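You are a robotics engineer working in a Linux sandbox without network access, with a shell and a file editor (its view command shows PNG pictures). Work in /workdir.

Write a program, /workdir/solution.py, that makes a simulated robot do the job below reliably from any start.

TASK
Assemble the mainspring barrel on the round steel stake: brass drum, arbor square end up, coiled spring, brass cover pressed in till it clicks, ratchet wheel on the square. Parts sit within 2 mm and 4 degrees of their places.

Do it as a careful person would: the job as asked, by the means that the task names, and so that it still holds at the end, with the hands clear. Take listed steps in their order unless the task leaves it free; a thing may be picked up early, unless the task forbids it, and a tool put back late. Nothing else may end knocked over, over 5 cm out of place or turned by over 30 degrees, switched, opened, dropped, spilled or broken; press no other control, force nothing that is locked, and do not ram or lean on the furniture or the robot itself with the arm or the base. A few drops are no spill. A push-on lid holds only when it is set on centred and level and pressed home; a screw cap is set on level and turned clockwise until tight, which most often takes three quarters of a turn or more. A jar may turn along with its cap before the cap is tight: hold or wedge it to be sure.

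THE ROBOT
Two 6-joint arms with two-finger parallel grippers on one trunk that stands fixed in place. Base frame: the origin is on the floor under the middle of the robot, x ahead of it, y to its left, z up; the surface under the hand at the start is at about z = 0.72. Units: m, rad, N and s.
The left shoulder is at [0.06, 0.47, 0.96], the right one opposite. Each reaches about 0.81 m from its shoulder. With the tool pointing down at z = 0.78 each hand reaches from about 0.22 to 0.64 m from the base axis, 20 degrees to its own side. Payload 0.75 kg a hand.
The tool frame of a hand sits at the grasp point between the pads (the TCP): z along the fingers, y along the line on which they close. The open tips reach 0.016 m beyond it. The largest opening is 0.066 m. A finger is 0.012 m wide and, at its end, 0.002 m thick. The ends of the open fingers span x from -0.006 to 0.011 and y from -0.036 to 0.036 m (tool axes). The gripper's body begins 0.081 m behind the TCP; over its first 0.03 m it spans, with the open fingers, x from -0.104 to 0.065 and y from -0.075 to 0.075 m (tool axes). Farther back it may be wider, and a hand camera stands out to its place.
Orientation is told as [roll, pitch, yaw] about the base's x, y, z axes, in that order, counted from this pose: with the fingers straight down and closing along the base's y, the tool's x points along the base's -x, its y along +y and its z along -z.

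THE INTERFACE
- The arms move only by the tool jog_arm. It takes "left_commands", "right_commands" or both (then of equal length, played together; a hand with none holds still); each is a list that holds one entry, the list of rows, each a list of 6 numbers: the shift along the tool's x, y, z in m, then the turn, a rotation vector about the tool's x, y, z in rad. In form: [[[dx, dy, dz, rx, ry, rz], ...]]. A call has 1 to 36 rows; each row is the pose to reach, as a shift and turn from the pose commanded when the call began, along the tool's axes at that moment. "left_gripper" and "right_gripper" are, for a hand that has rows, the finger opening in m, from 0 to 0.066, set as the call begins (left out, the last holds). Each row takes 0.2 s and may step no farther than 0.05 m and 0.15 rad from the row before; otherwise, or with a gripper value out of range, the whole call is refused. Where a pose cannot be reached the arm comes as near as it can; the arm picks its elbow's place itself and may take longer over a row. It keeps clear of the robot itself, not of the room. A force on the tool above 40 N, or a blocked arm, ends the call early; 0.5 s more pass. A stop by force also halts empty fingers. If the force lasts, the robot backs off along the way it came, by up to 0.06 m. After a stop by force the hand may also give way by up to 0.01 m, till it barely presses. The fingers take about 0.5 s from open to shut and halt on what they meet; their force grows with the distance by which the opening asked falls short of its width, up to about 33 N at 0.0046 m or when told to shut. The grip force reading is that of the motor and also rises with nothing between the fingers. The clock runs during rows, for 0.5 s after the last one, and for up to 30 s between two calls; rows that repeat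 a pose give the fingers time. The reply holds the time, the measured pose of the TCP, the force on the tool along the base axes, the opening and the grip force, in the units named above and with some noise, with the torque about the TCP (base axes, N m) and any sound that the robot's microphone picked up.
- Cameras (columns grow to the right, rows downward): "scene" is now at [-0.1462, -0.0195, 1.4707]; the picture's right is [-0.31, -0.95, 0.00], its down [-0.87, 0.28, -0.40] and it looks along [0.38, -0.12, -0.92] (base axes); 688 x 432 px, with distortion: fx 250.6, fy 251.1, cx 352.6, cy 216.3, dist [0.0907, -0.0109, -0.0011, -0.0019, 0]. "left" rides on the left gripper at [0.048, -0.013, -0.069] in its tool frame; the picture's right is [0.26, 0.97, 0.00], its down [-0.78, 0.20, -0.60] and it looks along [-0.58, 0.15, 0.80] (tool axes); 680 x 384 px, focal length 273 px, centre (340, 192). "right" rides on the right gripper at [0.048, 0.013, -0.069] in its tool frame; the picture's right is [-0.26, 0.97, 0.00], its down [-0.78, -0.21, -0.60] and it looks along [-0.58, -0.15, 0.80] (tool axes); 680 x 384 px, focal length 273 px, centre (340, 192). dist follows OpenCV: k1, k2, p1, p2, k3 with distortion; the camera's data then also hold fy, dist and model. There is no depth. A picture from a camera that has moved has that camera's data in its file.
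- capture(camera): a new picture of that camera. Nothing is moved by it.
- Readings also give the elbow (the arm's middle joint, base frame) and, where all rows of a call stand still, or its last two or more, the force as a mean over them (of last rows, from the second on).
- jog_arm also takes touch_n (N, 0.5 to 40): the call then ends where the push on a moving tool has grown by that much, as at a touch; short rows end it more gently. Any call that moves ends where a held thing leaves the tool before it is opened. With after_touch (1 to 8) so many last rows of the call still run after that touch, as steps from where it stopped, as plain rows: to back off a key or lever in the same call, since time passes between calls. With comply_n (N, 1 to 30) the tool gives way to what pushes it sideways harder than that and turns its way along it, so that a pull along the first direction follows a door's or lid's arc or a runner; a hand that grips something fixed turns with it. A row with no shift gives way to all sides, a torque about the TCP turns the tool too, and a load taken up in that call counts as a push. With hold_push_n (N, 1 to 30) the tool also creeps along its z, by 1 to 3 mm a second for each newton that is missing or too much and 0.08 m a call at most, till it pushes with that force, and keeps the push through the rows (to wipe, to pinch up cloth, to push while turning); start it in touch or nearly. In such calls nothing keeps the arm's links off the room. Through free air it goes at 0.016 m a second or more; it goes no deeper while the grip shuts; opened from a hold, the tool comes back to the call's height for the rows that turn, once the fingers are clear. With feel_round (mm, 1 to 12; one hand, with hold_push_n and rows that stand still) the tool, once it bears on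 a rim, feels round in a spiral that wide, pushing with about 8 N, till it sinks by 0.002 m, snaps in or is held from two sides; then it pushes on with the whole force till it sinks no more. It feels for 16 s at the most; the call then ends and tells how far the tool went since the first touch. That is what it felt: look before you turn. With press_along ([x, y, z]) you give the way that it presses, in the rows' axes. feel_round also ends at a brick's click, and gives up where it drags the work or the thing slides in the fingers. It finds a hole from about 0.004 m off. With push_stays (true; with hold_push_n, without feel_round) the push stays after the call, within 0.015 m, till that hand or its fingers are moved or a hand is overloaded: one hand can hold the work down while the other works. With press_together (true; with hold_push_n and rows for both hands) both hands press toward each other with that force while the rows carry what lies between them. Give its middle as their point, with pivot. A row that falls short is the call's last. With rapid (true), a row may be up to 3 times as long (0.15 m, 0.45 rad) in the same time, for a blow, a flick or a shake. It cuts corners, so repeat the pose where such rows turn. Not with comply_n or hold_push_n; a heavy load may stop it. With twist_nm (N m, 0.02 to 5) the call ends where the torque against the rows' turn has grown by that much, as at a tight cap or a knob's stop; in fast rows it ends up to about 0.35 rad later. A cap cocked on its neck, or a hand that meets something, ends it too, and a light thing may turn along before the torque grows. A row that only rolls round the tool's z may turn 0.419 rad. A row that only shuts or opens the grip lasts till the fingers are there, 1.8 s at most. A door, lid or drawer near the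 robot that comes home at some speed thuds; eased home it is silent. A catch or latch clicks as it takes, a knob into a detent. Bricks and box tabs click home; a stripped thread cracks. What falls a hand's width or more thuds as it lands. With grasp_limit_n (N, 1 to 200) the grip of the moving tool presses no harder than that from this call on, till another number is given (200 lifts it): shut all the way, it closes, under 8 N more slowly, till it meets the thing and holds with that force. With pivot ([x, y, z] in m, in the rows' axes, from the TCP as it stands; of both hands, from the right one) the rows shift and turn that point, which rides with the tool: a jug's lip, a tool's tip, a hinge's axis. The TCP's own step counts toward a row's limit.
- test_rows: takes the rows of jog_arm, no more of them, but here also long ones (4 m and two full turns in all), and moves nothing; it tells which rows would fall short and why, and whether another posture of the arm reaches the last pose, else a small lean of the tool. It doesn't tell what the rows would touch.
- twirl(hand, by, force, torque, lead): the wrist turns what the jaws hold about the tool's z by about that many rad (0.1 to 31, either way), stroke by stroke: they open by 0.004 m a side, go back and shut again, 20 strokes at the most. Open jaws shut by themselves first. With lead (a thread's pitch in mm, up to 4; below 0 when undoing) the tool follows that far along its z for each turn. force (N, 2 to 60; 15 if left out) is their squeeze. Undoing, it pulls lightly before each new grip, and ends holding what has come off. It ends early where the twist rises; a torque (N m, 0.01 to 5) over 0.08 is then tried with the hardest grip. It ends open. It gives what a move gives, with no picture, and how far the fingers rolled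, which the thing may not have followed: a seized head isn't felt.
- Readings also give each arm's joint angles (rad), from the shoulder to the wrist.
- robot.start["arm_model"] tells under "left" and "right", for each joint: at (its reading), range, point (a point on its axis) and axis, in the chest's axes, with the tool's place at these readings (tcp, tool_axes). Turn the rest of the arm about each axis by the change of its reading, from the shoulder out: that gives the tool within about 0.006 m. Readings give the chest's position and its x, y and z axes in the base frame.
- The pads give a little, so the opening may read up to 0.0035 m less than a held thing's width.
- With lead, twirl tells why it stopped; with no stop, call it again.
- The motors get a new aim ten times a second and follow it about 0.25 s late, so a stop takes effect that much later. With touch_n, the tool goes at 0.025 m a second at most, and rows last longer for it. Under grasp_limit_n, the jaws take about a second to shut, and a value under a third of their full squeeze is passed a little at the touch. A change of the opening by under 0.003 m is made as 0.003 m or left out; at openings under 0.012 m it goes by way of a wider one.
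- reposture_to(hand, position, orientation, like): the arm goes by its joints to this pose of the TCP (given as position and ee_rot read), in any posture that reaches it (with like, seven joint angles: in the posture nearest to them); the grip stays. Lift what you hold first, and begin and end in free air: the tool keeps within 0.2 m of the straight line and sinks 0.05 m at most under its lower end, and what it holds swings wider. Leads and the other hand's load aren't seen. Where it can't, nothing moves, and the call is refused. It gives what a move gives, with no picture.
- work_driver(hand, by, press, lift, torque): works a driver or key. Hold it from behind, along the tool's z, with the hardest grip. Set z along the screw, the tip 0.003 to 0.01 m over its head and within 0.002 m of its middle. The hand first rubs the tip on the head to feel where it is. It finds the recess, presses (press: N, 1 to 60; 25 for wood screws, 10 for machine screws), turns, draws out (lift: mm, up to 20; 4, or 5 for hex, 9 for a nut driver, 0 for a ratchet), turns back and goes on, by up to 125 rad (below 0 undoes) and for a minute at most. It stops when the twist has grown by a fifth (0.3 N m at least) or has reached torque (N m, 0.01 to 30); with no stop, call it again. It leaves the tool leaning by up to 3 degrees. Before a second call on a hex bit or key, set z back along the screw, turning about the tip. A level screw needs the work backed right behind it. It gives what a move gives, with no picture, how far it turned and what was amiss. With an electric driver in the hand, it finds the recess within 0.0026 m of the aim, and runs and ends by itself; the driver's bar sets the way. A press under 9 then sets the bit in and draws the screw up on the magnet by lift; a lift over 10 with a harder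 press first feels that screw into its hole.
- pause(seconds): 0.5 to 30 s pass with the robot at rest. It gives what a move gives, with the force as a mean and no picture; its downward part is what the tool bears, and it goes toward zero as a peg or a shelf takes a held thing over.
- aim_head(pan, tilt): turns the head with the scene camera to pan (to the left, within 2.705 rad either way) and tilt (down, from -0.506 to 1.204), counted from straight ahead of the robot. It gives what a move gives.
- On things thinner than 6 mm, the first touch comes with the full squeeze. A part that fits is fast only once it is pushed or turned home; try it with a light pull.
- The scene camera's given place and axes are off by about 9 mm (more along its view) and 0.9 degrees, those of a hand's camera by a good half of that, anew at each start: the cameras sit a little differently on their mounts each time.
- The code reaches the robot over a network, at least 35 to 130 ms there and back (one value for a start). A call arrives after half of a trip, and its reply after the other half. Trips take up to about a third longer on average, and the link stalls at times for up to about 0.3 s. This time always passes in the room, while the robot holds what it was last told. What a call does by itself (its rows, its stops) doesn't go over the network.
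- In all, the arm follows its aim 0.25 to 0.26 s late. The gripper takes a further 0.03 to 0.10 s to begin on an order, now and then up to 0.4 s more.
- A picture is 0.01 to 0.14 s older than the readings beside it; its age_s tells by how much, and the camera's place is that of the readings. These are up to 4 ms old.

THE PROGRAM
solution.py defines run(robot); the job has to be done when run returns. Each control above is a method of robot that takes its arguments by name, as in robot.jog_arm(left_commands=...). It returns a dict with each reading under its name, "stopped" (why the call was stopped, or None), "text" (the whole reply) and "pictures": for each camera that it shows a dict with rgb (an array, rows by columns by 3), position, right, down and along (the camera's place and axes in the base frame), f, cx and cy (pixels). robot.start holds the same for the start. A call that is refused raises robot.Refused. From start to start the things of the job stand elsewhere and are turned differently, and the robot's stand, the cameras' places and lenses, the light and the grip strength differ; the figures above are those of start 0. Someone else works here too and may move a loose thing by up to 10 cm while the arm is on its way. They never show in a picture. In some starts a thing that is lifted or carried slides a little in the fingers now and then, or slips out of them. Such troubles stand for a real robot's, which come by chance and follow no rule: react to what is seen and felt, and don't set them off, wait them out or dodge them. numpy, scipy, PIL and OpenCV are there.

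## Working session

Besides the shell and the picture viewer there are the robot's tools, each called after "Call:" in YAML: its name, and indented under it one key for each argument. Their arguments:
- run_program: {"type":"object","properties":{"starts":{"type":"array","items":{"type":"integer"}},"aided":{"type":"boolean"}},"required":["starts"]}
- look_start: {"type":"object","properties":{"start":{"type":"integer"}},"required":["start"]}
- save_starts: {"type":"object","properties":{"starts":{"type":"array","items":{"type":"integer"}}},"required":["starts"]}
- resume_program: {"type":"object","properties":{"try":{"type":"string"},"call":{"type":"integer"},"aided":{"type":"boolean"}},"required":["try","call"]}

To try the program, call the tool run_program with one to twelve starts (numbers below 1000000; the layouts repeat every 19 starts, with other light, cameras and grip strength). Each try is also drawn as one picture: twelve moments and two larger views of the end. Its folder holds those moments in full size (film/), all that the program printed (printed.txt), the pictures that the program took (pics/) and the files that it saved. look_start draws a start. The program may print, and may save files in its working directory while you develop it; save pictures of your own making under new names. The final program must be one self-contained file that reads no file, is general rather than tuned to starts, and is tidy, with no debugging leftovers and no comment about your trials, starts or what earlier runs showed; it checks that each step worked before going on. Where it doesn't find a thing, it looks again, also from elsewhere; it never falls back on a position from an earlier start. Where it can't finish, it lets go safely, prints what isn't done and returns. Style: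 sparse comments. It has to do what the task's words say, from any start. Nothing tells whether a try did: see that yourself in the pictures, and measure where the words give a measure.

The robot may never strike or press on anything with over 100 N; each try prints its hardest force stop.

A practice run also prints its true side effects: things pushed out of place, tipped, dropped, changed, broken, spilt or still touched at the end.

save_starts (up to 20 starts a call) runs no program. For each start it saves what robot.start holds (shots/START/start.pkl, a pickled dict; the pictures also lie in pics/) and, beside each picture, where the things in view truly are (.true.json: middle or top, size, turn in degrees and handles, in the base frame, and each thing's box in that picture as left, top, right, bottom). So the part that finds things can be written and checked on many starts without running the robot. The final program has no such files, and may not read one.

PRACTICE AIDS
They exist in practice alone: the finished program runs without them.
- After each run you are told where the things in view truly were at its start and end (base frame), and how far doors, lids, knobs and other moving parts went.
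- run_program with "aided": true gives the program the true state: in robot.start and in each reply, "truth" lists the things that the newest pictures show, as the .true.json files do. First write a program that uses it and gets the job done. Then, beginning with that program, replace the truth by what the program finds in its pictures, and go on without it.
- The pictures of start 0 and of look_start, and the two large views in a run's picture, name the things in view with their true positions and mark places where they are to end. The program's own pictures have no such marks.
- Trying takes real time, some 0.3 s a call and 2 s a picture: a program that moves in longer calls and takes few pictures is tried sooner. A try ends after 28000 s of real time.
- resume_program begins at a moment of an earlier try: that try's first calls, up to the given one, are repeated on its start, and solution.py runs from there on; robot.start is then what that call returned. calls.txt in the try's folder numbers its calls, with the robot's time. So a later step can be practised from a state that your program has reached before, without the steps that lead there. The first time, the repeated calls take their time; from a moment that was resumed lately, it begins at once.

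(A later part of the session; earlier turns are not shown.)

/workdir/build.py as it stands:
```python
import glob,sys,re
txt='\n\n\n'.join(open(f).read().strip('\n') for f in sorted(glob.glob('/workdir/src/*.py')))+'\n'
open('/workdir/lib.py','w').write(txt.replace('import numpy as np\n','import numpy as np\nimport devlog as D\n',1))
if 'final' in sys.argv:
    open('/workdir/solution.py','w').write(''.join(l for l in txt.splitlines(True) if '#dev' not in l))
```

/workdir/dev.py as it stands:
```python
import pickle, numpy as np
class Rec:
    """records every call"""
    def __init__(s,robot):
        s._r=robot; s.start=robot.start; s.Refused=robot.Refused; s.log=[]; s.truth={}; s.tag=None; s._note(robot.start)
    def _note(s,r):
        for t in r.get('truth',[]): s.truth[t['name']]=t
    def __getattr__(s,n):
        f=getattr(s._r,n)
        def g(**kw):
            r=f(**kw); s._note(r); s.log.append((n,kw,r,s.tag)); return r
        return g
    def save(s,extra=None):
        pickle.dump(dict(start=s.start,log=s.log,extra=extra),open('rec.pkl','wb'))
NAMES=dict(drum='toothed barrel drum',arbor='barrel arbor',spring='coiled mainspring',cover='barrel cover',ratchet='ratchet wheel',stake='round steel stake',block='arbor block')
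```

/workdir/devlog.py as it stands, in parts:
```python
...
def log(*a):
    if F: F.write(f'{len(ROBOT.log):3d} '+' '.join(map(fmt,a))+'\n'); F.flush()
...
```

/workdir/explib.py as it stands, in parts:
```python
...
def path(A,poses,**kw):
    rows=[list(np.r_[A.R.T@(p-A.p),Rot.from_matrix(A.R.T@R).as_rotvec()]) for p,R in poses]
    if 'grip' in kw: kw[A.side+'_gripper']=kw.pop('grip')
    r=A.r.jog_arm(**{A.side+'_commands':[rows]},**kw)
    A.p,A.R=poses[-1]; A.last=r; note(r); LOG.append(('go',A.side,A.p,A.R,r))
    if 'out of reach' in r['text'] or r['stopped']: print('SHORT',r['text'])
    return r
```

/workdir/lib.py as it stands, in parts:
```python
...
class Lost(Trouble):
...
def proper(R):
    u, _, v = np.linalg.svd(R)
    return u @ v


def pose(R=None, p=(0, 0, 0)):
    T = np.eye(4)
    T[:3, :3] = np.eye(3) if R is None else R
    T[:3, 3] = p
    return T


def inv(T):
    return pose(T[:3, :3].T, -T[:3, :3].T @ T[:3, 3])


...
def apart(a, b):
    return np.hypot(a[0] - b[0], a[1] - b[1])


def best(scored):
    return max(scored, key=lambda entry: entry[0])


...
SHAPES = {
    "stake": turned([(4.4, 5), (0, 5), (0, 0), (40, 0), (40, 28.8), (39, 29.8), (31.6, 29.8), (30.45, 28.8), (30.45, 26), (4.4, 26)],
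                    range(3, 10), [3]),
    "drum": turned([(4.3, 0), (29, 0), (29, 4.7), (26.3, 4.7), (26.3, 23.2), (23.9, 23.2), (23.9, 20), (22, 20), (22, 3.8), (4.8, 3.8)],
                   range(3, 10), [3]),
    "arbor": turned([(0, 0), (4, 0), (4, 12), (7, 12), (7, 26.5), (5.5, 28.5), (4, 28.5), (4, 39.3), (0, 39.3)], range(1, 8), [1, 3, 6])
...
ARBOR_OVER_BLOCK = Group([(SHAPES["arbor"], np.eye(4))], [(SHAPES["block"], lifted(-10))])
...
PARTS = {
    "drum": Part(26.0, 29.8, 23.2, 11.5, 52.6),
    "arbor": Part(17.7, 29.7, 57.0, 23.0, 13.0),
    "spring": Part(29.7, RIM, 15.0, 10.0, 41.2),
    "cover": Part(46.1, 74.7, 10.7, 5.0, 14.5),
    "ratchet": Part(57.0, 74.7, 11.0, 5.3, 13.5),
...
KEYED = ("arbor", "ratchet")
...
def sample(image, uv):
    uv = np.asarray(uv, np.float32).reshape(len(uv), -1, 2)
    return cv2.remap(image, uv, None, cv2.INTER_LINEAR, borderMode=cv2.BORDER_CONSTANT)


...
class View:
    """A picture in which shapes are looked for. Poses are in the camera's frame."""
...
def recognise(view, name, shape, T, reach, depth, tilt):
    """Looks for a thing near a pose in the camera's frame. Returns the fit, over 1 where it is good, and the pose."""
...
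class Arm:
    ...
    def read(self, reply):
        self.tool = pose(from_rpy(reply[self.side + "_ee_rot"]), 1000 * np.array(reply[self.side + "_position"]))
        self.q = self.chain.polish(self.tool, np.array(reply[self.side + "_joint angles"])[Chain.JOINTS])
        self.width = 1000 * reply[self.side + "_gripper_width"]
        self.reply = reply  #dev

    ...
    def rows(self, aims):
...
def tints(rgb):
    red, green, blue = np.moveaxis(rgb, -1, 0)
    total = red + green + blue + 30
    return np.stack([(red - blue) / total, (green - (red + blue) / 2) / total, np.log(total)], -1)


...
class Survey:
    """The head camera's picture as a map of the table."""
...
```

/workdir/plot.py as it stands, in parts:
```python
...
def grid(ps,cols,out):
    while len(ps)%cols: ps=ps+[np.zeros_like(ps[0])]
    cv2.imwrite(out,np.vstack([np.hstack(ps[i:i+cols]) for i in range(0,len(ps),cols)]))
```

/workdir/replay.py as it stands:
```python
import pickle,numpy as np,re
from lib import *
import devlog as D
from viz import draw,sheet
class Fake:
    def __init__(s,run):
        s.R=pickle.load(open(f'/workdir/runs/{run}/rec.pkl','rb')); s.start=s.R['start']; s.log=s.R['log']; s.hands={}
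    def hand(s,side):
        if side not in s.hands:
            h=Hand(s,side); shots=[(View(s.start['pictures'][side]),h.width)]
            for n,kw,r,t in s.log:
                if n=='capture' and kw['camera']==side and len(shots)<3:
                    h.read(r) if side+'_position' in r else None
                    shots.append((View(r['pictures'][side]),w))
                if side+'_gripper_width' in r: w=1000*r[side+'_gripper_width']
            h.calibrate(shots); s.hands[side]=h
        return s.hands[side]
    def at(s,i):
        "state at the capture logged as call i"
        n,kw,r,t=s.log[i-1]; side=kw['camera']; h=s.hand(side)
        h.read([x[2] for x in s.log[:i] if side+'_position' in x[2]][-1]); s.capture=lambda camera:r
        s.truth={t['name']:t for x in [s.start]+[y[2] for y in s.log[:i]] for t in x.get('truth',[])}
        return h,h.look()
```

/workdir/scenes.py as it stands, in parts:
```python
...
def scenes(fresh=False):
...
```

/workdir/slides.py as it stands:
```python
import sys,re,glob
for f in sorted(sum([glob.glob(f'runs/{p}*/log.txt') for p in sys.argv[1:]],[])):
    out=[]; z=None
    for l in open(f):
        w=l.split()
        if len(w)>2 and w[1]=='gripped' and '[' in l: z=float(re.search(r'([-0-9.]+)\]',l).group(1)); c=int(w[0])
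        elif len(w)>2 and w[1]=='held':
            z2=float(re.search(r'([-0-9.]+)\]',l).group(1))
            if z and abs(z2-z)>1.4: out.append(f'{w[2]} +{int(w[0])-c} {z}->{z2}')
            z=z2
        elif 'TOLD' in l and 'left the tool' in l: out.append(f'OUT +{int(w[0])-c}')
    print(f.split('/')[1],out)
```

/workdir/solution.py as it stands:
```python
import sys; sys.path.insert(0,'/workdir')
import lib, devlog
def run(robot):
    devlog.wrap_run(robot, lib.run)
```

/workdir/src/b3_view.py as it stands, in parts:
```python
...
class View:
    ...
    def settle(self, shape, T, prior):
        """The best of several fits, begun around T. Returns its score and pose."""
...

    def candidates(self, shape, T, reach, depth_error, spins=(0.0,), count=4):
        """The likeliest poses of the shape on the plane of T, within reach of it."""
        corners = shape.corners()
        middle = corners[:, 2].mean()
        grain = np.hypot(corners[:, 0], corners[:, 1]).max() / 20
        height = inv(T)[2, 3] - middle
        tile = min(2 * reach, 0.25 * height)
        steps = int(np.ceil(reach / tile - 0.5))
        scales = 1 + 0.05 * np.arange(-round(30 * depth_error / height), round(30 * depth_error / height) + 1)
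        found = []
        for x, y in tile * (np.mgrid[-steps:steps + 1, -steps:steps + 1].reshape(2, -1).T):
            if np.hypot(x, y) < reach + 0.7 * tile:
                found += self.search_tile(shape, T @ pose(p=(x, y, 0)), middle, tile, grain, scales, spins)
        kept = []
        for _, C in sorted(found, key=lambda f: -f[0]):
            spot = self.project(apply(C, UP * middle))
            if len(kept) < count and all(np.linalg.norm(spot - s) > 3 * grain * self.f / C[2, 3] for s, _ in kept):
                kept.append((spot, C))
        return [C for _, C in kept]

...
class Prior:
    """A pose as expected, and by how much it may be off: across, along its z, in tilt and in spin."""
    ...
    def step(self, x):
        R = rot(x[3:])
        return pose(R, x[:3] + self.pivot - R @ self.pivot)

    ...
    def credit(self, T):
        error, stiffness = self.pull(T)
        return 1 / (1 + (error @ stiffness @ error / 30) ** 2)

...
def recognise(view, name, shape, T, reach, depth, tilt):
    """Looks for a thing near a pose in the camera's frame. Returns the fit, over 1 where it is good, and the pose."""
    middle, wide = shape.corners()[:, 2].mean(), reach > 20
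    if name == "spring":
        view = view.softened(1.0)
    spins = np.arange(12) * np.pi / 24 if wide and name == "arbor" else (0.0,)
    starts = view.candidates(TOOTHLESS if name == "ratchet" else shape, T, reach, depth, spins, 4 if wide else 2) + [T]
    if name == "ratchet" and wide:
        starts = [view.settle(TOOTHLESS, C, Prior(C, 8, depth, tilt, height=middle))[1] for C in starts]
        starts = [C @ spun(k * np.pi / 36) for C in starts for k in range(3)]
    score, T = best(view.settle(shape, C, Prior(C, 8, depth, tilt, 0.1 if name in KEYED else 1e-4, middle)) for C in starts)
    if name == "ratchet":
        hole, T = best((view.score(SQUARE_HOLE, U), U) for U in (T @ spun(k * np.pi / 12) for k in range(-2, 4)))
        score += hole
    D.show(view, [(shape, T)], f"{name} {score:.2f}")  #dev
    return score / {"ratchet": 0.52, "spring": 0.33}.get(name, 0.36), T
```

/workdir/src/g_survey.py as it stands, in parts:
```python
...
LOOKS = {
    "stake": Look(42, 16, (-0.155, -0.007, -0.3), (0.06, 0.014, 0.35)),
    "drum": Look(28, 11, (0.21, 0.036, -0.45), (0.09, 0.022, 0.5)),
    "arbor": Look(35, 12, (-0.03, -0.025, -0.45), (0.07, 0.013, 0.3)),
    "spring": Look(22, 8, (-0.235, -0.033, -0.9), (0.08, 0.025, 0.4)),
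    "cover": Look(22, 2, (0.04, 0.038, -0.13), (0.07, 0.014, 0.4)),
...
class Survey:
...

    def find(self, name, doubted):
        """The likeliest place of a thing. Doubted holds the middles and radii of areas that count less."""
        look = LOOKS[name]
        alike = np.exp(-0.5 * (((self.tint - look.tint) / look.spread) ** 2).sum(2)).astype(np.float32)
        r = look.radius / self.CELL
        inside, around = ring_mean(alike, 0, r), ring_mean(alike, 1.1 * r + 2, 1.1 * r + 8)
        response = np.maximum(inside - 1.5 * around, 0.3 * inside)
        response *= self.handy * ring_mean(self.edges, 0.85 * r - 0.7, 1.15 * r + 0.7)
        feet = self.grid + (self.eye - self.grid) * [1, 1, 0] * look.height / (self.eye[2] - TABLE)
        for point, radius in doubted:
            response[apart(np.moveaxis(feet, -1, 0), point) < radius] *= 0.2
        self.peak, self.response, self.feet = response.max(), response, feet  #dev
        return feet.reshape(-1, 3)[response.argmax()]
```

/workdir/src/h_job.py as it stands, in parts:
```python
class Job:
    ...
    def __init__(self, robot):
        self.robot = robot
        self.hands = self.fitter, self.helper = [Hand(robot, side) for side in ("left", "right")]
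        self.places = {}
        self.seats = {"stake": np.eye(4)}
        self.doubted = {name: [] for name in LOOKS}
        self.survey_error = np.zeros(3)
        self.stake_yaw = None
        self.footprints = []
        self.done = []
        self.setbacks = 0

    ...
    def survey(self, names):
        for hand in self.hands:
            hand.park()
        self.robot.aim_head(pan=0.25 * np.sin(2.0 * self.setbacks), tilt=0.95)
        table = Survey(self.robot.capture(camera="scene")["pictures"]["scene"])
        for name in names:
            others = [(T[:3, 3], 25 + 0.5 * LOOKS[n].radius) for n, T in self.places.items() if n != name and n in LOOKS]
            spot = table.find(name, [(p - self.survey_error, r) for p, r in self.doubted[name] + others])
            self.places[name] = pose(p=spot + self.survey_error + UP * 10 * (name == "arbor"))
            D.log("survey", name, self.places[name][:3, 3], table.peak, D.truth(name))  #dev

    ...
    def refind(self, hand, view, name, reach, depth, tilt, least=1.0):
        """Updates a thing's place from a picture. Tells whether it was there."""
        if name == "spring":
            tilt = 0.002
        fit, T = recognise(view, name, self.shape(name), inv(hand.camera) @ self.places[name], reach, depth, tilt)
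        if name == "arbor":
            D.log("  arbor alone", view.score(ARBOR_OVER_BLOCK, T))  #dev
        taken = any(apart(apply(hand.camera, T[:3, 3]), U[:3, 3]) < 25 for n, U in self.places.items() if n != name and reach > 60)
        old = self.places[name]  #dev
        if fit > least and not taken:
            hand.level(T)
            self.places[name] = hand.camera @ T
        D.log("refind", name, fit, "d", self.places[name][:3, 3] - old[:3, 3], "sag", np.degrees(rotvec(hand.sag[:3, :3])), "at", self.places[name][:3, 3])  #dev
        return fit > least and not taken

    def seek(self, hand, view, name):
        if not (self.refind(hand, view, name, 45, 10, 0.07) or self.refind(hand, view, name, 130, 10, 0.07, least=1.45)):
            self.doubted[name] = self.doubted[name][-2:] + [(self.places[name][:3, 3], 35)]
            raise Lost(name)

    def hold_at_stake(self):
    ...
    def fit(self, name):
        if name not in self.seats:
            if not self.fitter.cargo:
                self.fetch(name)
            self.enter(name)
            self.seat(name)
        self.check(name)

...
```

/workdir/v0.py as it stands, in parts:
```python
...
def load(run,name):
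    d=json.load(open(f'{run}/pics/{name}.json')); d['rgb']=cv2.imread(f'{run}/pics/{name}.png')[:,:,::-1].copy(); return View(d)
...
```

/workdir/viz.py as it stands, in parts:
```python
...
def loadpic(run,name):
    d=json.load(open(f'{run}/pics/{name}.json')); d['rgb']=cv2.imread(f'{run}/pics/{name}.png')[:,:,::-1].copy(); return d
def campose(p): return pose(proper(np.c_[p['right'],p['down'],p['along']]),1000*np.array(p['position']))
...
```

```bash
cd /workdir; python3 - <<'E'
import sys; sys.path.insert(0,'tmp'); from ed import sub
sub('b3_view.py','''    def candidates(self''','''    def shake(self, shape, kept, prior, enough):
        """Fits anew from all round a scored pose, since one ring of a shape may have taken another's place."""
        for nudge in np.random.default_rng(0).normal(size=(80, 6)) * [1.5, 1.5, 5, 0.06, 0.06, 0]:
            if kept[0] < enough:
                T = self.fit(shape, kept[1] @ prior.step(nudge), prior, (2.2, 1.6, 1.2, 0.8, 0.6, 0.5))
                kept = best([kept, (self.score(shape, T) * prior.credit(T), T)])
        return kept

    def candidates(self''')
sub('b3_view.py','''    score, T = best(view.settle(shape, C, Prior(C, 8, depth, tilt, 0.1 if name in KEYED else 1e-4, middle)) for C in starts)
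''','''    spin, upright = 0.1 if name in KEYED else 1e-4, T[:3, :3]
    score, T = best(view.settle(shape, C, Prior(C, 8, depth, tilt, spin, middle)) for C in starts)
    if wide and name not in ("spring", "ratchet") and score > 0.22:
        score, T = view.shake(shape, (score, T), Prior(pose(upright, T[:3, 3]), 8, 1.5 * depth, tilt, spin, middle), 0.54)
''')
sub('h_job.py','''        self.survey_error = np.zeros(3)
''','''        self.sighted = set()
        self.survey_error = np.zeros(3)
''')
sub('h_job.py','''            spot = table.find(name, [(p - self.survey_error, r) for p, r in self.doubted[name] + others])
''','''            top = [n for n in self.seats if n not in KEYED][-1] if name == "stake" else name
            look = LOOKS[top]._replace(height=LOOKS[top].height + (0 if top == name else PARTS[top].seat))
            spot = table.find(look, [(p - self.survey_error, r) for p, r in self.doubted[name] + others])
            self.sighted.discard(name)
''')
sub('g_survey.py','''    def find(self, name, doubted):
        """The likeliest place of a thing. Doubted holds the middles and radii of areas that count less."""
        look = LOOKS[name]
''','''    def find(self, look, doubted):
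        """The likeliest place of a thing. Doubted holds the middles and radii of areas that count less."""
''')
sub('h_job.py','''        if not (self.refind(hand, view, name, 45, 10, 0.07) or self.refind(hand, view, name, 130, 10, 0.07, least=1.45)):
            self.doubted[name] = self.doubted[name][-2:] + [(self.places[name][:3, 3], 35)]
            raise Lost(name)
''','''        least = 0.85 if name == "stake" and self.done else 1.0
        if not (self.refind(hand, view, name, 45, 10, 0.07, least) or self.refind(hand, view, name, 130, 10, 0.07, 1.45)):
            if name not in self.sighted:
                self.doubted[name] = self.doubted[name][-2:] + [(self.places[name][:3, 3], 35)]
            raise Lost(name)
        self.sighted.add(name)
''')
E
python3 build.py; python3 -c "import lib; print('ok')"; cat tsurv.py | head -30; cat twide.py; python3 - <<'E'
import glob,pickle,numpy as np,collections
C=collections.Counter()
for f in sorted(glob.glob('/workdir/runs/02[01235]_*/log.txt')):
    for l in open(f):
        if 'TROUBLE Lost' in l: C[f[14:25],l.split()[3]]+=1
print([k+(v,) for k,v in C.items() if k[1]!='drum'])
E
```

```text
ok
from scenes import *
from lib import *
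import sys
S=scenes('fresh' in sys.argv); bad=0; M={n:[] for n in LOOKS}; E=[]
for tag,pic,tr in S:
    sv=Survey(pic); places={}; row=[]
    for n in LOOKS:
        p=sv.find(n,[(q,25+0.5*LOOKS[m].radius) for m,q in places.items()]); places[n]=p
        if n in tr:
            c=1000*np.array(tr[n]['centre']); e=apart(p,c); near=apart(np.moveaxis(sv.feet,-1,0),c)<50
            M[n].append((round(float(sv.response[near].max()/max(sv.response[~near].max(),1e-4)),1),tag)); E.append(e)
for n in M: print(n,sorted(M[n])[:7])
print(np.percentile(E,[50,90,99,100]))
import sys; sys.path.insert(0,'/workdir')
from replay import *
import multiprocessing as mp,time
cv2.setNumThreads(1)
S=pickle.load(open('tmp/wide.pkl','rb'))
def mk(e):
    v=View(dict(rgb=e['rgb'],f=e['K'][0,0],cx=e['K'][0,2]+.5,cy=e['K'][1,2]+.5)); v.free=e['free']; return v
def one(i):
    e=S[i]; v=mk(e); r=np.random.default_rng(i); out=[]; n=e['name']
    for k in range(2):
        W=pose(rot(np.r_[r.normal(0,.04,2),0])); cam=e['cam']; P=cam@e['T']
        T0=inv(cam)@shifted(pose(W[:3,:3],P[:3,3]),np.r_[r.normal(0,12,2),r.normal(0,5)])
        t=time.time(); fit,T=recognise(v,n,SHAPES['arbor in block' if n=='arbor' else n],T0,45,10,.002 if n=='spring' else .07)
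        Q=cam@T; out.append((fit,apart(Q[:3,3],P[:3,3]),Q[2,3]-P[2,3],np.degrees(angle_between(Q[:3,2],UP)),time.time()-t))
    return out
with mp.Pool(2) as p: R=np.array(p.map(one,range(len(S))))
N=np.array([e['name'] for e in S])
for n in LOOKS:
    a=R[N==n].reshape(-1,5)
    print(n,len(a),'fit pct',np.percentile(a[:,0],[0,2,10,50]),'miss',(a[:,0]<1).sum(),'tilt',np.percentile(a[:,3],[50,90,100]),'dz',np.percentile(abs(a[:,2]),[50,90,100]),'t',a[:,4].mean().round(2))
for e,r in zip(S,R):
    for a in r:
        if a[0]<1.05 or (a[3]>7 and e['name']!='spring'): print(e['run'],e['c'],e['name'],e['fit'],a)
[('021_start46', 'stake', 2), ('021_start53', 'ratchet', 5), ('021_start55', 'ratchet', 1), ('021_start56', 'cover', 1), ('022_start61', 'ratchet', 1), ('022_start68', 'spring', 1), ('023_start69', 'spring', 7), ('023_start70', 'stake', 8), ('023_start75', 'spring', 1), ('025_start79', 'cover', 1), ('025_start79', 'stake', 4)]
```

```bash
cd /workdir; cat > tmp/tload.py <<'E'
import sys,glob; sys.path.insert(0,'/workdir')
from replay import *
from dev import NAMES
for d in sorted(glob.glob('runs/02[1235]_*')):
    L=open(d+'/log.txt').read().split('\n'); ph=None; R=None; seen=set()
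    for l in L:
        w=l.split()
        if '=====' in l: ph=w[2]
        if len(w)>2 and w[1]=='survey' and ph not in (None,'drum') and ph not in seen and d[5:] not in('023_start69','023_start70'):
            seen.add(ph); R=R or pickle.load(open(d+'/rec.pkl','rb')); r=R['log'][int(w[0])-1][2]; tr={t['name']:np.array(t['centre'])*1000 for x in [R['start']]+[y[2] for y in R['log'][:int(w[0])]] for t in x.get('truth',[])}
            sv=Survey(r['pictures']['scene']); top={'arbor':'drum','spring':'drum','cover':'spring','ratchet':'cover'}[ph]; s=''
            others=[(tr[NAMES[n]],25+.5*LOOKS[n].radius) for n in LOOKS if n!='stake' and apart(tr[NAMES[n]],tr[NAMES['stake']])>10]
            for t in {top,'drum'}:
                p=sv.find(LOOKS[t]._replace(height=LOOKS[t].height+PARTS[t].seat),others); c=tr[NAMES['stake']]; near=apart(np.moveaxis(sv.feet,-1,0),c)<50
                s+=f' {t} err {apart(p,c):.0f} ratio {sv.response[near].max()/sv.response[~near].max():.1f}'
            print(d[5:],ph,s)
E
python3 tmp/tload.py; python3 twide.py
```

```text
021_start53 ratchet  cover err 8 ratio 34.0 drum err 16 ratio 14.1
021_start55 ratchet  cover err 6 ratio 30.8 drum err 12 ratio 30.5
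021_start56 cover  spring err 24 ratio 14.8 drum err 7 ratio 26.3
022_start61 ratchet  cover err 22 ratio 9.9 drum err 22 ratio 84.2
022_start68 spring  drum err 15 ratio 20.2
023_start75 spring  drum err 8 ratio 33.9
025_start79 cover  spring err 6 ratio 6.9 drum err 19 ratio 4.7
stake 100 fit pct [1.57 1.58 1.66 1.85] miss 0 tilt [0.11 0.35 2.84] dz [0.03 0.1  1.03] t 0.72
drum 80 fit pct [1.24 1.26 1.58 1.73] miss 0 tilt [0.08 0.19 1.55] dz [0.03 0.09 0.35] t 0.58
arbor 96 fit pct [1.5  1.51 1.62 1.89] miss 0 tilt [0.05 0.07 0.5 ] dz [0.02 0.04 0.06] t 1.18
spring 68 fit pct [1.31 1.35 1.5  1.73] miss 0 tilt [2.92 4.51 8.22] dz [0.24 0.69 2.86] t 0.19
cover 92 fit pct [1.57 1.6  1.79 1.99] miss 0 tilt [0.45 1.33 2.72] dz [0.06 0.16 0.25] t 0.28
ratchet 78 fit pct [0.83 1.14 1.21 1.8 ] miss 1 tilt [0.25 2.55 8.65] dz [0.29 3.04 8.78] t 1.36
017_start7 202 ratchet 0.81 [1.49 4.83 8.78 7.83 1.35]
017_start7 202 ratchet 0.81 [1.55 4.89 7.45 7.96 1.37]
017_start7 211 ratchet 0.97 [1.68 3.54 0.83 8.48 1.35]
017_start7 211 ratchet 0.97 [1.68 3.51 0.46 8.65 1.36]
021_start44 351 ratchet 1.19 [0.83 0.51 8.36 3.28 1.38]
```

```bash
cd /workdir; python3 - <<'E'
import sys; sys.path.insert(0,'tmp'); from ed import sub
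sub('h_job.py','''            top = [n for n in self.seats if n not in KEYED][-1] if name == "stake" else name
            look = LOOKS[top]._replace(height=LOOKS[top].height + (0 if top == name else PARTS[top].seat))
''','''            look = LOOKS["drum"]._replace(height=38) if name == "stake" and "drum" in self.seats else LOOKS[name]
''')
sub('b3_view.py','''if wide and name not in ("spring", "ratchet") and score > 0.22:''','''if wide and name != "spring" and score > 0.2:''')
E
python3 build.py; python3 twide.py | tail -6
```

```text
spring 68 fit pct [1.31 1.35 1.5  1.73] miss 0 tilt [2.92 4.51 8.22] dz [0.24 0.69 2.86] t 0.18
cover 92 fit pct [1.57 1.6  1.79 1.99] miss 0 tilt [0.45 1.33 2.72] dz [0.06 0.16 0.25] t 0.28
ratchet 78 fit pct [0.83 1.17 1.25 1.84] miss 1 tilt [0.6  2.64 7.37] dz [0.68 3.56 8.36] t 2.27
017_start7 211 ratchet 0.97 [1.83 3.76 0.88 7.21 2.4 ]
017_start7 211 ratchet 0.97 [ 1.8   3.63 -0.4   7.37  2.26]
021_start44 351 ratchet 1.19 [0.83 0.51 8.36 3.28 1.39]
```

```bash
cd /workdir; cat outs.py | head -20; for r in 021 022 023 025; do python3 outs.py $r; done 2>&1 | cut -c1-200; for r in 021 022 023 025; do python3 slides.py $r; done 2>&1 | cut -c1-160 | tail -32
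```

```text
import sys,glob,pickle,numpy as np
for f in sorted(sum([glob.glob(f'runs/{p}*/rec.pkl') for p in sys.argv[1:]],[])):
    txt=open(f.replace('rec.pkl','log.txt')).read()
    if 'left the tool' not in txt: continue
    L=pickle.load(open(f,'rb'))['log']
    for i,(n,kw,r,t) in enumerate(L):
        if 'left the tool' in str(r.get('stopped')):
            side='left' if 'left hand' in r['stopped'] else 'right'
            j=max(k for k in range(i) if L[k][1].get(side+'_gripper')==0)
            g=L[j][2]
            print(f.split('/')[1],i+1,side,'w',g[side+'_gripper_width'],'dt',round(r['time_s']-g['time_s'],2),'d',(1000*(np.array(r[side+'_position'])-g[side+'_position'])).round(),r['stopped'][:18],'w now',r[side+'_gripper_width'],[l for l in r['text'].split('\n') if 'heard' in l])
021_start44 216 right w 0.014 dt 5.0 d [-0. -2. 88.] stopped in row 9 ( w now 0.0 []
021_start53 178 left w 0.0148 dt 4.6 d [-2.  2. 89.] stopped in row 8 ( w now 0.0 []
021_start53 258 left w 0.0135 dt 7.0 d [ 44. -29.  97.] stopped in row 9 ( w now 0.0 ['heard: thud']
022_start59 206 right w 0.014 dt 9.2 d [-105.  102.   96.] stopped in row 10  w now 0.0 ['heard: thud']
023_start73 173 left w 0.015 dt 4.2 d [-0.  0. 72.] stopped in row 6 ( w now 0.0 []
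023_start75 208 right w 0.0149 dt 4.1 d [-1. -1. 67.] stopped in row 6 ( w now 0.0 []
023_start75 234 right w 0.014 dt 9.3 d [-33. 114.  23.] stopped in row 7 ( w now 0.0 []
025_start69 125 right w 0.0403 dt 12.3 d [ -4. 278.  55.] stopped in row 4 ( w now 0.0 ['heard: thud']
025_start79 286 left w 0.0139 dt 43.4 d [-4.  3. 99.] stopped in row 16  w now 0.0 []
022_start57 []
022_start58 ['spring +3 10.1->13.0']
022_start59 ['cover +3 5.4->10.6', 'OUT +6', 'ratchet +3 5.7->8.3']
022_start60 []
022_start61 ['spring +3 10.7->13.4']
022_start62 ['cover +8 5.5->7.1']
022_start63 []
022_start64 ['spring +3 8.9->7.2', 'spring +10 7.2->5.5']
022_start65 []
022_start66 []
022_start67 ['spring +3 10.2->12.8']
022_start68 []
023_start66 []
023_start69 ['drum +6 11.2->16.5']
023_start70 ['spring +10 10.3->7.8']
023_start71 ['spring +8 10.6->9.1']
023_start72 []
023_start73 ['spring +3 8.7->10.1', 'OUT +2']
023_start74 []
023_start75 ['arbor +6 24.4->27.1', 'arbor +9 27.1->28.6', 'spring +3 10.6->12.0', 'spring +8 9.6->8.2', 'spring +11 8.2->9.8', 'OUT +2', 'OUT +6']
025_start69 ['OUT +6', 'spring +3 10.7->12.2']
025_start70 ['spring +10 10.8->7.9']
025_start74 ['ratchet +3 4.6->6.4']
025_start76 []
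025_start77 []
025_start78 []
025_start79 ['cover +18 5.6->8.8', 'cover +12 6.1->7.7', 'cover +23 7.7->11.2', 'OUT +25']
025_start80 []
025_start81 []
025_start82 []
025_start83 []
025_start84 []
```

```bash
cd /workdir; python3 build.py final; python3 -c "import solution; print('ok')"; grep -n "D\.\|devlog\|#dev\|truth" solution.py; wc solution.py
```

```text
 1369  8084 64011 solution.pyTraceback (most recent call last):
  File "<string>", line 1, in <module>
    import solution; print('ok')
    ^^^^^^^^^^^^^^^
  File "/workdir/solution.py", line 1015
    taken = any(apart(apply(hand.camera, T[:3, 3]), U[:3, 3]) < 25 for n, U in self.places.items() if n != name and reach > 60)
    ^^^^^
IndentationError: expected an indented block after 'if' statement on line 1014
```

```bash
cd /workdir; grep -h "arbor alone" runs/02[1235]_*/log.txt | awk '{print $NF}' | sort -n | head -8 | xargs; python3 - <<'E'
import sys; sys.path.insert(0,'tmp'); from ed import sub
sub('h_job.py','''            D.log("  arbor alone", view.score(ARBOR_OVER_BLOCK, T))  #dev
''','''            fit = min(fit, view.score(ARBOR_OVER_BLOCK, T) / 0.18)
''')
E
python3 build.py final; python3 -c "import solution; print('ok')"; grep -n "D\.\|devlog\|#dev\|truth" solution.py
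```

```text
0.28 0.29 0.33 0.34 0.34 0.35 0.35 0.35
ok
```

Call:
run_program:
  starts: [85,86,87]

```text
start 85: the program ran to its end; ended at 365 s after 255 calls; force stops 0; side effects: none; picture: runs/026_start85/film.png
truly, at the start (base frame, m): toothed barrel drum middle [0.388, 0.16, 0.731], turned 172.0 degrees; barrel arbor middle [0.408, 0.286, 0.758], turned -106.0 degrees; coiled mainspring middle [0.307, 0.25, 0.727], turned -140.0 degrees; ratchet wheel middle [0.463, 0.139, 0.726], turned -51.0 degrees; barrel cover middle [0.399, -0.122, 0.725], turned -32.0 degrees; round steel stake middle [0.42, 0.05, 0.735], turned -90.0 degrees; arbor block middle [0.408, 0.286, 0.731], turned -106.0 degrees; socket switch middle [0.578, 0.034, 0.751], turned to -12.0 degrees (shut -12.0, open 12.0); steel parts tray middle [0.56, 0.275, 0.729], turned 92.0 degrees; solder reel middle [0.545, 0.155, 0.732], turned 90.0 degrees; lighter button middle [0.687, -0.112, 0.725], slid to -0.0 (shut 0.0, open 0.004)
truly, at the end (base frame, m): toothed barrel drum middle [0.42, 0.05, 0.757], turned 135.0 degrees; barrel arbor middle [0.42, 0.05, 0.766], turned -128.0 degrees; coiled mainspring middle [0.307, 0.25, 0.727], turned -140.0 degrees; ratchet wheel middle [0.463, 0.139, 0.726], turned -51.0 degrees; barrel cover middle [0.399, -0.122, 0.725], turned -32.0 degrees; tub lid middle [0.538, -0.675, 0.756], turned 90.0 degrees; black screw tub middle [0.538, -0.675, 0.739], turned 90.0 degrees; arbor block middle [0.409, 0.285, 0.731], turned -106.0 degrees; steel parts tray middle [0.56, 0.275, 0.729], turned 92.0 degrees
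truly, parts that move: socket switch turns from -12 (shut) to 12 (open) degrees: -12 at the start, -12 to -12 on the way, -12 at the end; lighter button slides from 0 (shut) to 4 (open) mm: -0 at the start, -0 to -0 on the way, -0 at the end
Not done: spring, cover, ratchet, because the spring was not gripped.

start 86: the program ran to its end; ended at 612 s after 366 calls; force stops 0; side effects: none; picture: runs/026_start86/film.png
truly, at the start (base frame, m): toothed barrel drum middle [0.499, 0.107, 0.731], turned 75.0 degrees; barrel arbor middle [0.412, 0.192, 0.758], turned -80.0 degrees; coiled mainspring middle [0.48, -0.199, 0.727], turned 126.0 degrees; ratchet wheel middle [0.452, -0.096, 0.726], turned -6.0 degrees; barrel cover middle [0.573, -0.094, 0.725], turned 116.0 degrees; arbor block middle [0.412, 0.192, 0.731], turned -80.0 degrees; round steel stake middle [0.52, 0.0, 0.735], turned -90.0 degrees; solder reel middle [0.645, 0.105, 0.732], turned 90.0 degrees; socket switch middle [0.678, -0.016, 0.751], turned to -12.0 degrees (shut -12.0, open 12.0); steel parts tray middle [0.66, 0.225, 0.729], turned 92.0 degrees
truly, at the end (base frame, m): toothed barrel drum middle [0.52, -0.001, 0.757], turned -176.0 degrees; barrel arbor middle [0.52, -0.001, 0.766], turned -123.0 degrees; ratchet wheel middle [0.521, -0.001, 0.783], turned -124.0 degrees; barrel cover middle [0.52, -0.001, 0.772], turned 113.0 degrees; tub lid middle [0.638, -0.725, 0.756], turned 90.0 degrees; black screw tub middle [0.638, -0.725, 0.739], turned 90.0 degrees; arbor block middle [0.412, 0.19, 0.731], turned -80.0 degrees
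truly, parts that move: socket switch turns from -12 (shut) to 12 (open) degrees: -12 at the start, -12 to -12 on the way, -12 at the end; red power button slides from 0 (shut) to 3 (open) mm: -0 at the start, -0 to -0 on the way, -0 at the end; meter dial turns from 0 (shut) to -100 (open) degrees: -0 at the start, -0 to -0 on the way, -0 at the end
The barrel is assembled.

start 87: the program ran to its end; ended at 612 s after 397 calls; force stops 0; side effects: none; picture: runs/026_start87/film.png
truly, at the start (base frame, m): toothed barrel drum middle [0.412, -0.154, 0.731], turned -86.0 degrees; barrel arbor middle [0.439, 0.205, 0.758], turned -63.0 degrees; coiled mainspring middle [0.534, -0.223, 0.727], turned -110.0 degrees; ratchet wheel middle [0.427, 0.081, 0.726], turned -169.0 degrees; barrel cover middle [0.333, 0.057, 0.725], turned 35.0 degrees; arbor block middle [0.439, 0.205, 0.731], turned -63.0 degrees; round steel stake middle [0.47, 0.0, 0.735], turned -90.0 degrees; solder reel middle [0.595, 0.105, 0.732], turned 90.0 degrees; steel parts tray middle [0.61, 0.225, 0.729], turned 92.0 degrees; socket switch middle [0.628, -0.015, 0.751], turned to -12.0 degrees (shut -12.0, open 12.0)
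truly, at the end (base frame, m): toothed barrel drum middle [0.47, 0.0, 0.757], turned 150.0 degrees; barrel arbor middle [0.47, 0.0, 0.766], turned -99.0 degrees; ratchet wheel middle [0.47, -0.001, 0.783], turned 171.0 degrees; barrel cover middle [0.47, 0.0, 0.772], turned -15.0 degrees; tub lid middle [0.588, -0.725, 0.756], turned 90.0 degrees; black screw tub middle [0.588, -0.725, 0.739], turned 90.0 degrees; arbor block middle [0.44, 0.204, 0.731], turned -63.0 degrees
truly, parts that move: socket switch turns from -12 (shut) to 12 (open) degrees: -12 at the start, -12 to -12 on the way, -12 at the end; meter dial turns from 0 (shut) to -100 (open) degrees: -0 at the start, -0 to -0 on the way, -0 at the end; lighter button slides from 0 (shut) to 4 (open) mm: -0 at the start, -0 to -0 on the way, -0 at the end
The barrel is assembled.
```

```bash
cd /workdir; ls runs/026_start85 runs/026_start85/pics | head -70 | xargs; sed -n '104,132p' runs/026_start85/calls.txt | cut -c1-150
```

```text
runs/026_start85: calls.txt film film.png pics printed.txt solution.py runs/026_start85/pics: 000_left.json 000_left.png 000_right.json 000_right.png 000_scene.json 000_scene.png 005_left.json 005_left.png 007_left.json 007_left.png 012_right.json 012_right.png 014_right.json 014_right.png 016_scene.json 016_scene.png 020_left.json 020_left.png 022_left.json 022_left.png 024_left.json 024_left.png 027_left.json 027_left.png 030_left.json 030_left.png 034_left.json 034_left.png 036_left.json 036_left.png 045_left.json 045_left.png 048_left.json 048_left.png 052_left.json 052_left.png 074_left.json 074_left.png 078_left.json 078_left.png 082_left.json 082_left.png 085_left.json 085_left.png 088_left.json 088_left.png 098_left.json 098_left.png 101_left.json 101_left.png 105_left.json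 105_left.png 125_left.json 125_left.png 130_left.json 130_left.png 133_left.json 133_left.png 135_left.json 135_left.png 148_left.json
104 142.6 s capture
105 144.0 s test_rows
106 151.8 s jog_arm
107 153.9 s jog_arm
108 154.0 s capture
109 154.3 s test_rows
110 155.6 s jog_arm
111 155.7 s capture
112 157.5 s jog_arm
113 157.6 s capture
114 158.6 s jog_arm
115 160.0 s jog_arm
116 161.3 s jog_arm
117 162.3 s jog_arm
118 164.3 s jog_arm
119 166.0 s jog_arm
120 168.0 s jog_arm
121 169.4 s jog_arm
122 169.5 s test_rows
123 170.6 s jog_arm
124 170.7 s capture
125 171.0 s test_rows
126 172.3 s jog_arm
127 172.4 s capture
128 174.2 s jog_arm
129 174.3 s capture
130 175.3 s jog_arm
131 176.3 s jog_arm
132 177.7 s jog_arm
```

```bash
cd /workdir; ls runs/026_start85/pics/*.png | xargs -n1 basename | sed -n '24,36p' | xargs; python3 - <<'E'
import cv2,numpy as np
P='runs/026_start85/pics/'
import glob
fs=sorted(glob.glob(P+'1[23]*_left.png'))[:4]
ims=[cv2.resize(cv2.imread(f),None,fx=.8,fy=.8) for f in fs]; print(fs)
cv2.imwrite('tmp/s.png',np.vstack([np.hstack(ims[:2]),np.hstack(ims[2:])]))
E
```

```text
098_left.png 101_left.png 105_left.png 125_left.png 130_left.png 133_left.png 135_left.png 148_left.png 151_left.png 153_left.png 166_left.png 169_left.png 171_left.png
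['runs/026_start85/pics/125_left.png', 'runs/026_start85/pics/130_left.png', 'runs/026_start85/pics/133_left.png', 'runs/026_start85/pics/135_left.png']
```

View /workdir/tmp/s.png

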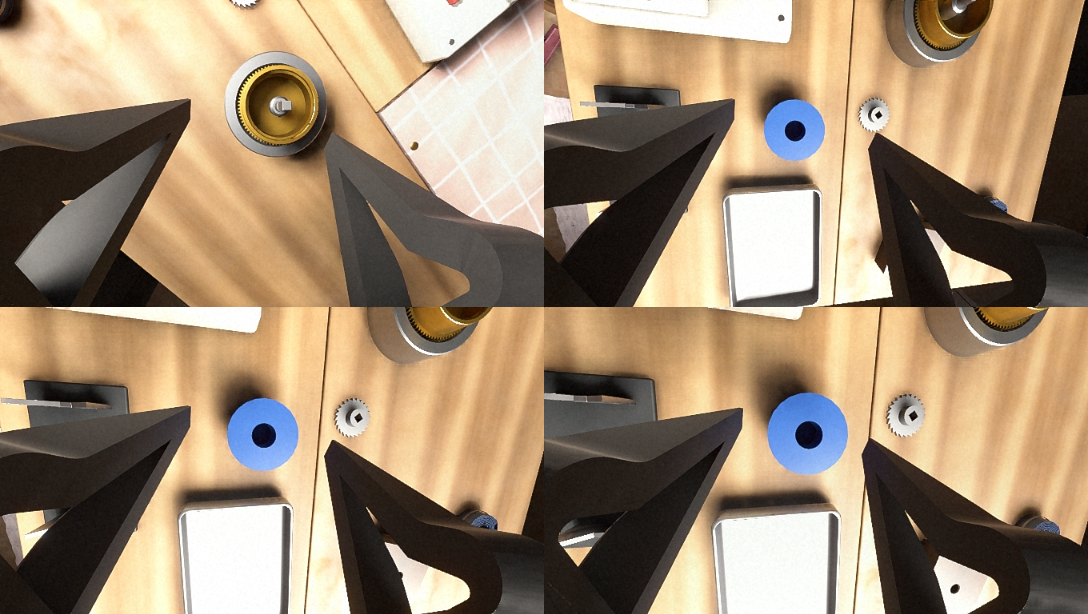

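```bash
cd /workdir; cat scenes.py; cat > tmp/t85.py <<'E'
import sys; sys.path.insert(0,'/workdir')
from lib import *
from viz import *
p=loadpic('runs/026_start85','016_scene'); sv=Survey(p); sv.find(LOOKS['spring'],[])
for c in ((307,250),(545,155)):
    near=apart(np.moveaxis(sv.feet,-1,0),c)<35; i=np.unravel_index((sv.response*near).argmax(),near.shape)
    print(c,sv.response[i],sv.feet[i],sv.tint[i[0]-6:i[0]+7,i[1]-6:i[1]+7].reshape(-1,3).mean(0).round(3))
for n in ('130_left','133_left','135_left'):
    p=loadpic('runs/026_start85',n); v=View(p); C=campose(p); T=inv(C)@pose(p=(545,155,720)) if n=='130_left' else inv(C)@W
    f,T=recognise(v,'spring',SHAPES['spring'],T,45,10,.002); W=C@T; print(f,W[:3,3])
p=loadpic('runs/026_start85','016_scene'); cv2.imwrite('tmp/s.png',cv2.resize(p['rgb'][100:330,170:500,::-1],None,fx=2.5,fy=2.5,interpolation=cv2.INTER_CUBIC))
E
python3 tmp/t85.py
```

```text
import cv2,numpy as np,pickle,json,glob,os
from dev import NAMES
def scenes(fresh=False):
    if os.path.exists('tmp/scenes.pkl') and not fresh: return pickle.load(open('tmp/scenes.pkl','rb'))
    out=[]; seen=set()
    for f in sorted(glob.glob('runs/*/rec.pkl'))[::-1]:
        st=f.split('start')[1].split('/')[0]
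        if st in seen: continue
        R=pickle.load(open(f,'rb'))
        for n,kw,r,t in R['log']:
            if n=='capture' and kw['camera']=='scene' and 'truth' in r:
                T={t['name']:t for t in R['start'].get('truth',[])+r['truth']}
                out.append(('r'+st,r['pictures']['scene'],{k:T[v] for k,v in NAMES.items() if v in T})); seen.add(st); break
    for d in sorted(os.listdir('shots'),key=int):
        S=pickle.load(open(f'shots/{d}/start.pkl','rb')); T={t['name']:t for t in json.load(open(f'shots/{d}/pics/000_scene.true.json'))['things']}
        out.append((f's{d}',S['pictures']['scene'],{k:T[v] for k,v in NAMES.items() if v in T}))
    pickle.dump(out,open('tmp/scenes.pkl','wb')); return out
(307, 250) 0.12830527 [319.29 265.2  720.  ] [-0.11 -0.07 -1.03]
(545, 155) 0.049955726 [574.6  172.18 720.  ] [-0.29 -0.03 -0.34]
1.7674779274929908 [554.5  150.88 757.69]
1.6690380173050332 [554.53 151.67 750.4 ]
1.6032877705278787 [553.42 152.33 746.2 ]
```

View /workdir/tmp/s.png

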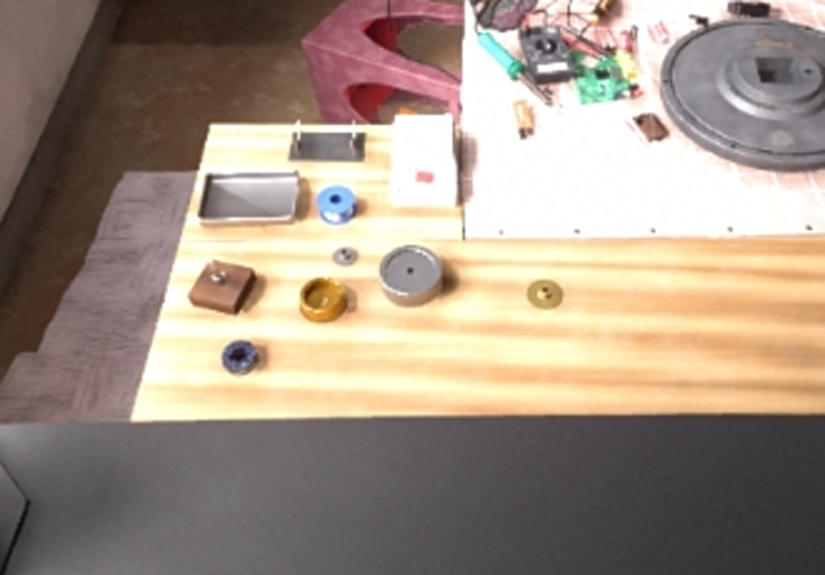

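```bash
cd /workdir; python3 - <<'E'
import sys; sys.path.insert(0,'/workdir')
from lib import *
from viz import *
p=loadpic('runs/026_start85','016_scene'); sv=Survey(p); places={}
for n in LOOKS:
    places[n]=sv.find(LOOKS[n],[(q,25+0.5*LOOKS[m].radius) for m,q in places.items()]); print(n,places[n],sv.peak)
for c in ((408,286),(319,265)):
    sv.find(LOOKS['arbor'],[]); near=apart(np.moveaxis(sv.feet,-1,0),c)<35; i=np.unravel_index((sv.response*near).argmax(),near.shape)
    print(c,sv.response[i],sv.tint[i[0]-6:i[0]+7,i[1]-6:i[1]+7].reshape(-1,3).mean(0).round(3))
E
sed -i 's/sv.find(n,/sv.find(LOOKS[n],/' tsurv.py; python3 tsurv.py fresh
```

```text
stake [445.79  62.67 720.  ] 0.08086438
drum [406.24 177.42 720.  ] 0.19920526
arbor [316.94 251.99 720.  ] 0.076300606
spring [576.58 172.18 720.  ] 0.051970452
cover [ 416.58 -115.7   720.  ] 0.032571808
ratchet [409.89 362.57 720.  ] 0.13614148
(408, 286) 0.055314753 [ 0.06 -0.04 -0.55]
(319, 265) 0.076300606 [-0.08 -0.06 -0.87]
stake [(2.0, 'r59'), (2.1, 'r72'), (2.1, 'r76'), (2.1, 's106'), (2.4, 's112'), (2.5, 'r0'), (2.5, 'r52')]
drum [(1.6, 'r28'), (1.7, 'r47'), (2.5, 'r72'), (2.6, 'r78'), (3.0, 's7'), (3.3, 'r5'), (3.3, 'r59')]
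arbor [(1.3, 'r59'), (1.5, 'r52'), (1.5, 'r71'), (1.6, 's106'), (1.9, 'r2'), (1.9, 's2'), (2.0, 'r47')]
spring [(3.8, 's112'), (4.8, 'r52'), (4.9, 's0'), (5.0, 'r69'), (5.1, 's11'), (5.2, 's10'), (5.4, 'r47')]
cover [(0.3, 'r47'), (1.9, 'r72'), (1.9, 's106'), (2.1, 's112'), (3.5, 'r5'), (3.6, 'r28'), (5.5, 's0')]
ratchet [(0.4, 's106'), (0.4, 's112'), (1.2, 'r47'), (2.4, 's103'), (2.6, 's0'), (2.9, 'r28'), (3.6, 'r38')]
[ 14.28  28.12  41.51 310.29]
```

```bash
cd /workdir; cat > tmp/reg.py <<'E'
import sys; sys.path.insert(0,'/workdir')
from scenes import *
from lib import *
import lib
S=scenes(); rows={n:[] for n in LOOKS}
for tag,pic,tr in S:
    sv=Survey(pic)
    x,y=sv.grid[...,0],sv.grid[...,1]
    rays=(sv.grid-sv.eye).reshape(-1,3)@proper(np.c_[pic["right"],pic["down"],pic["along"]])
    K=np.array([[pic["f"],0,pic["cx"]-.5],[0,pic.get("fy",pic["f"]),pic["cy"]-.5],[0,0,1]])
    uv=cv2.projectPoints(rays,np.zeros(3),np.zeros(3),K,np.array(pic.get("dist",np.zeros(5)),float))[0]
    top=sample(pic["rgb"].astype(np.float32),uv.reshape(*x.shape,2)); t=tints(top); m=(x>300)&(x<600)&(abs(y)<300)
    tab=np.median(t[m],0); clip=(top[m][:,0]>250).mean()
    for n in LOOKS:
        if n not in tr: continue
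        sv.find(LOOKS[n],[]); c=1000*np.array(tr[n]['centre']); near=apart(np.moveaxis(sv.feet,-1,0),c)<35
        i=np.unravel_index((sv.response*near).argmax(),near.shape); d=np.hypot(x-x[i],y-y[i])<LOOKS[n].radius*.8
        rows[n].append(np.r_[tab,clip,np.median(t[d],0)])
print(len(S))
for n,r in rows.items():
    r=np.array(r); tab,own=r[:,:3],r[:,4:]
    if n=='stake': print('table',tab.mean(0),tab.std(0),'clip',np.percentile(r[:,3],[50,80,95]))
    b=[np.polyfit(tab[:,k],own[:,k],1)[0] for k in range(3)]
    A=np.c_[tab,np.ones(len(r))]; res=own-A@np.linalg.lstsq(A,own,rcond=None)[0]
    print(n,'rel',(own-tab).mean(0).round(3),'sd*1000 rel',((own-tab).std(0)*1000).round(),'abs',(own.std(0)*1000).round(),'b',np.round(b,2),'full',(res.std(0)*1000).round())
E
python3 tmp/reg.py
```

```text
96
table [ 0.15 -0.    6.26] [0.03 0.01 0.15] clip [0.04 0.23 0.54]
stake rel [-0.15 -0.01 -0.31] sd*1000 rel [ 19.   4. 112.] abs [ 26.   5. 159.] b [0.64 0.52 0.8 ] full [ 12.   2. 100.]
drum rel [ 0.21  0.04 -0.48] sd*1000 rel [ 25.   8. 130.] abs [ 37.   9. 152.] b [0.84 0.72 0.64] full [ 25.   6. 118.]
arbor rel [-0.03 -0.03 -0.47] sd*1000 rel [ 26.   5. 100.] abs [ 39.   6. 181.] b [0.9  0.55 1.03] full [19.  4. 97.]
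spring rel [-0.23 -0.03 -0.89] sd*1000 rel [ 35.   8. 174.] abs [ 40.   6. 183.] b [0.65 0.26 0.57] full [ 24.   5. 162.]
cover rel [ 0.04  0.04 -0.14] sd*1000 rel [ 21.   5. 168.] abs [ 30.   6. 179.] b [0.71 0.7  0.59] full [ 18.   4. 151.]
ratchet rel [-0.13 -0.01 -0.2 ] sd*1000 rel [ 22.   4. 182.] abs [ 27.   5. 184.] b [0.62 0.52 0.51] full [ 13.   3. 153.]
```

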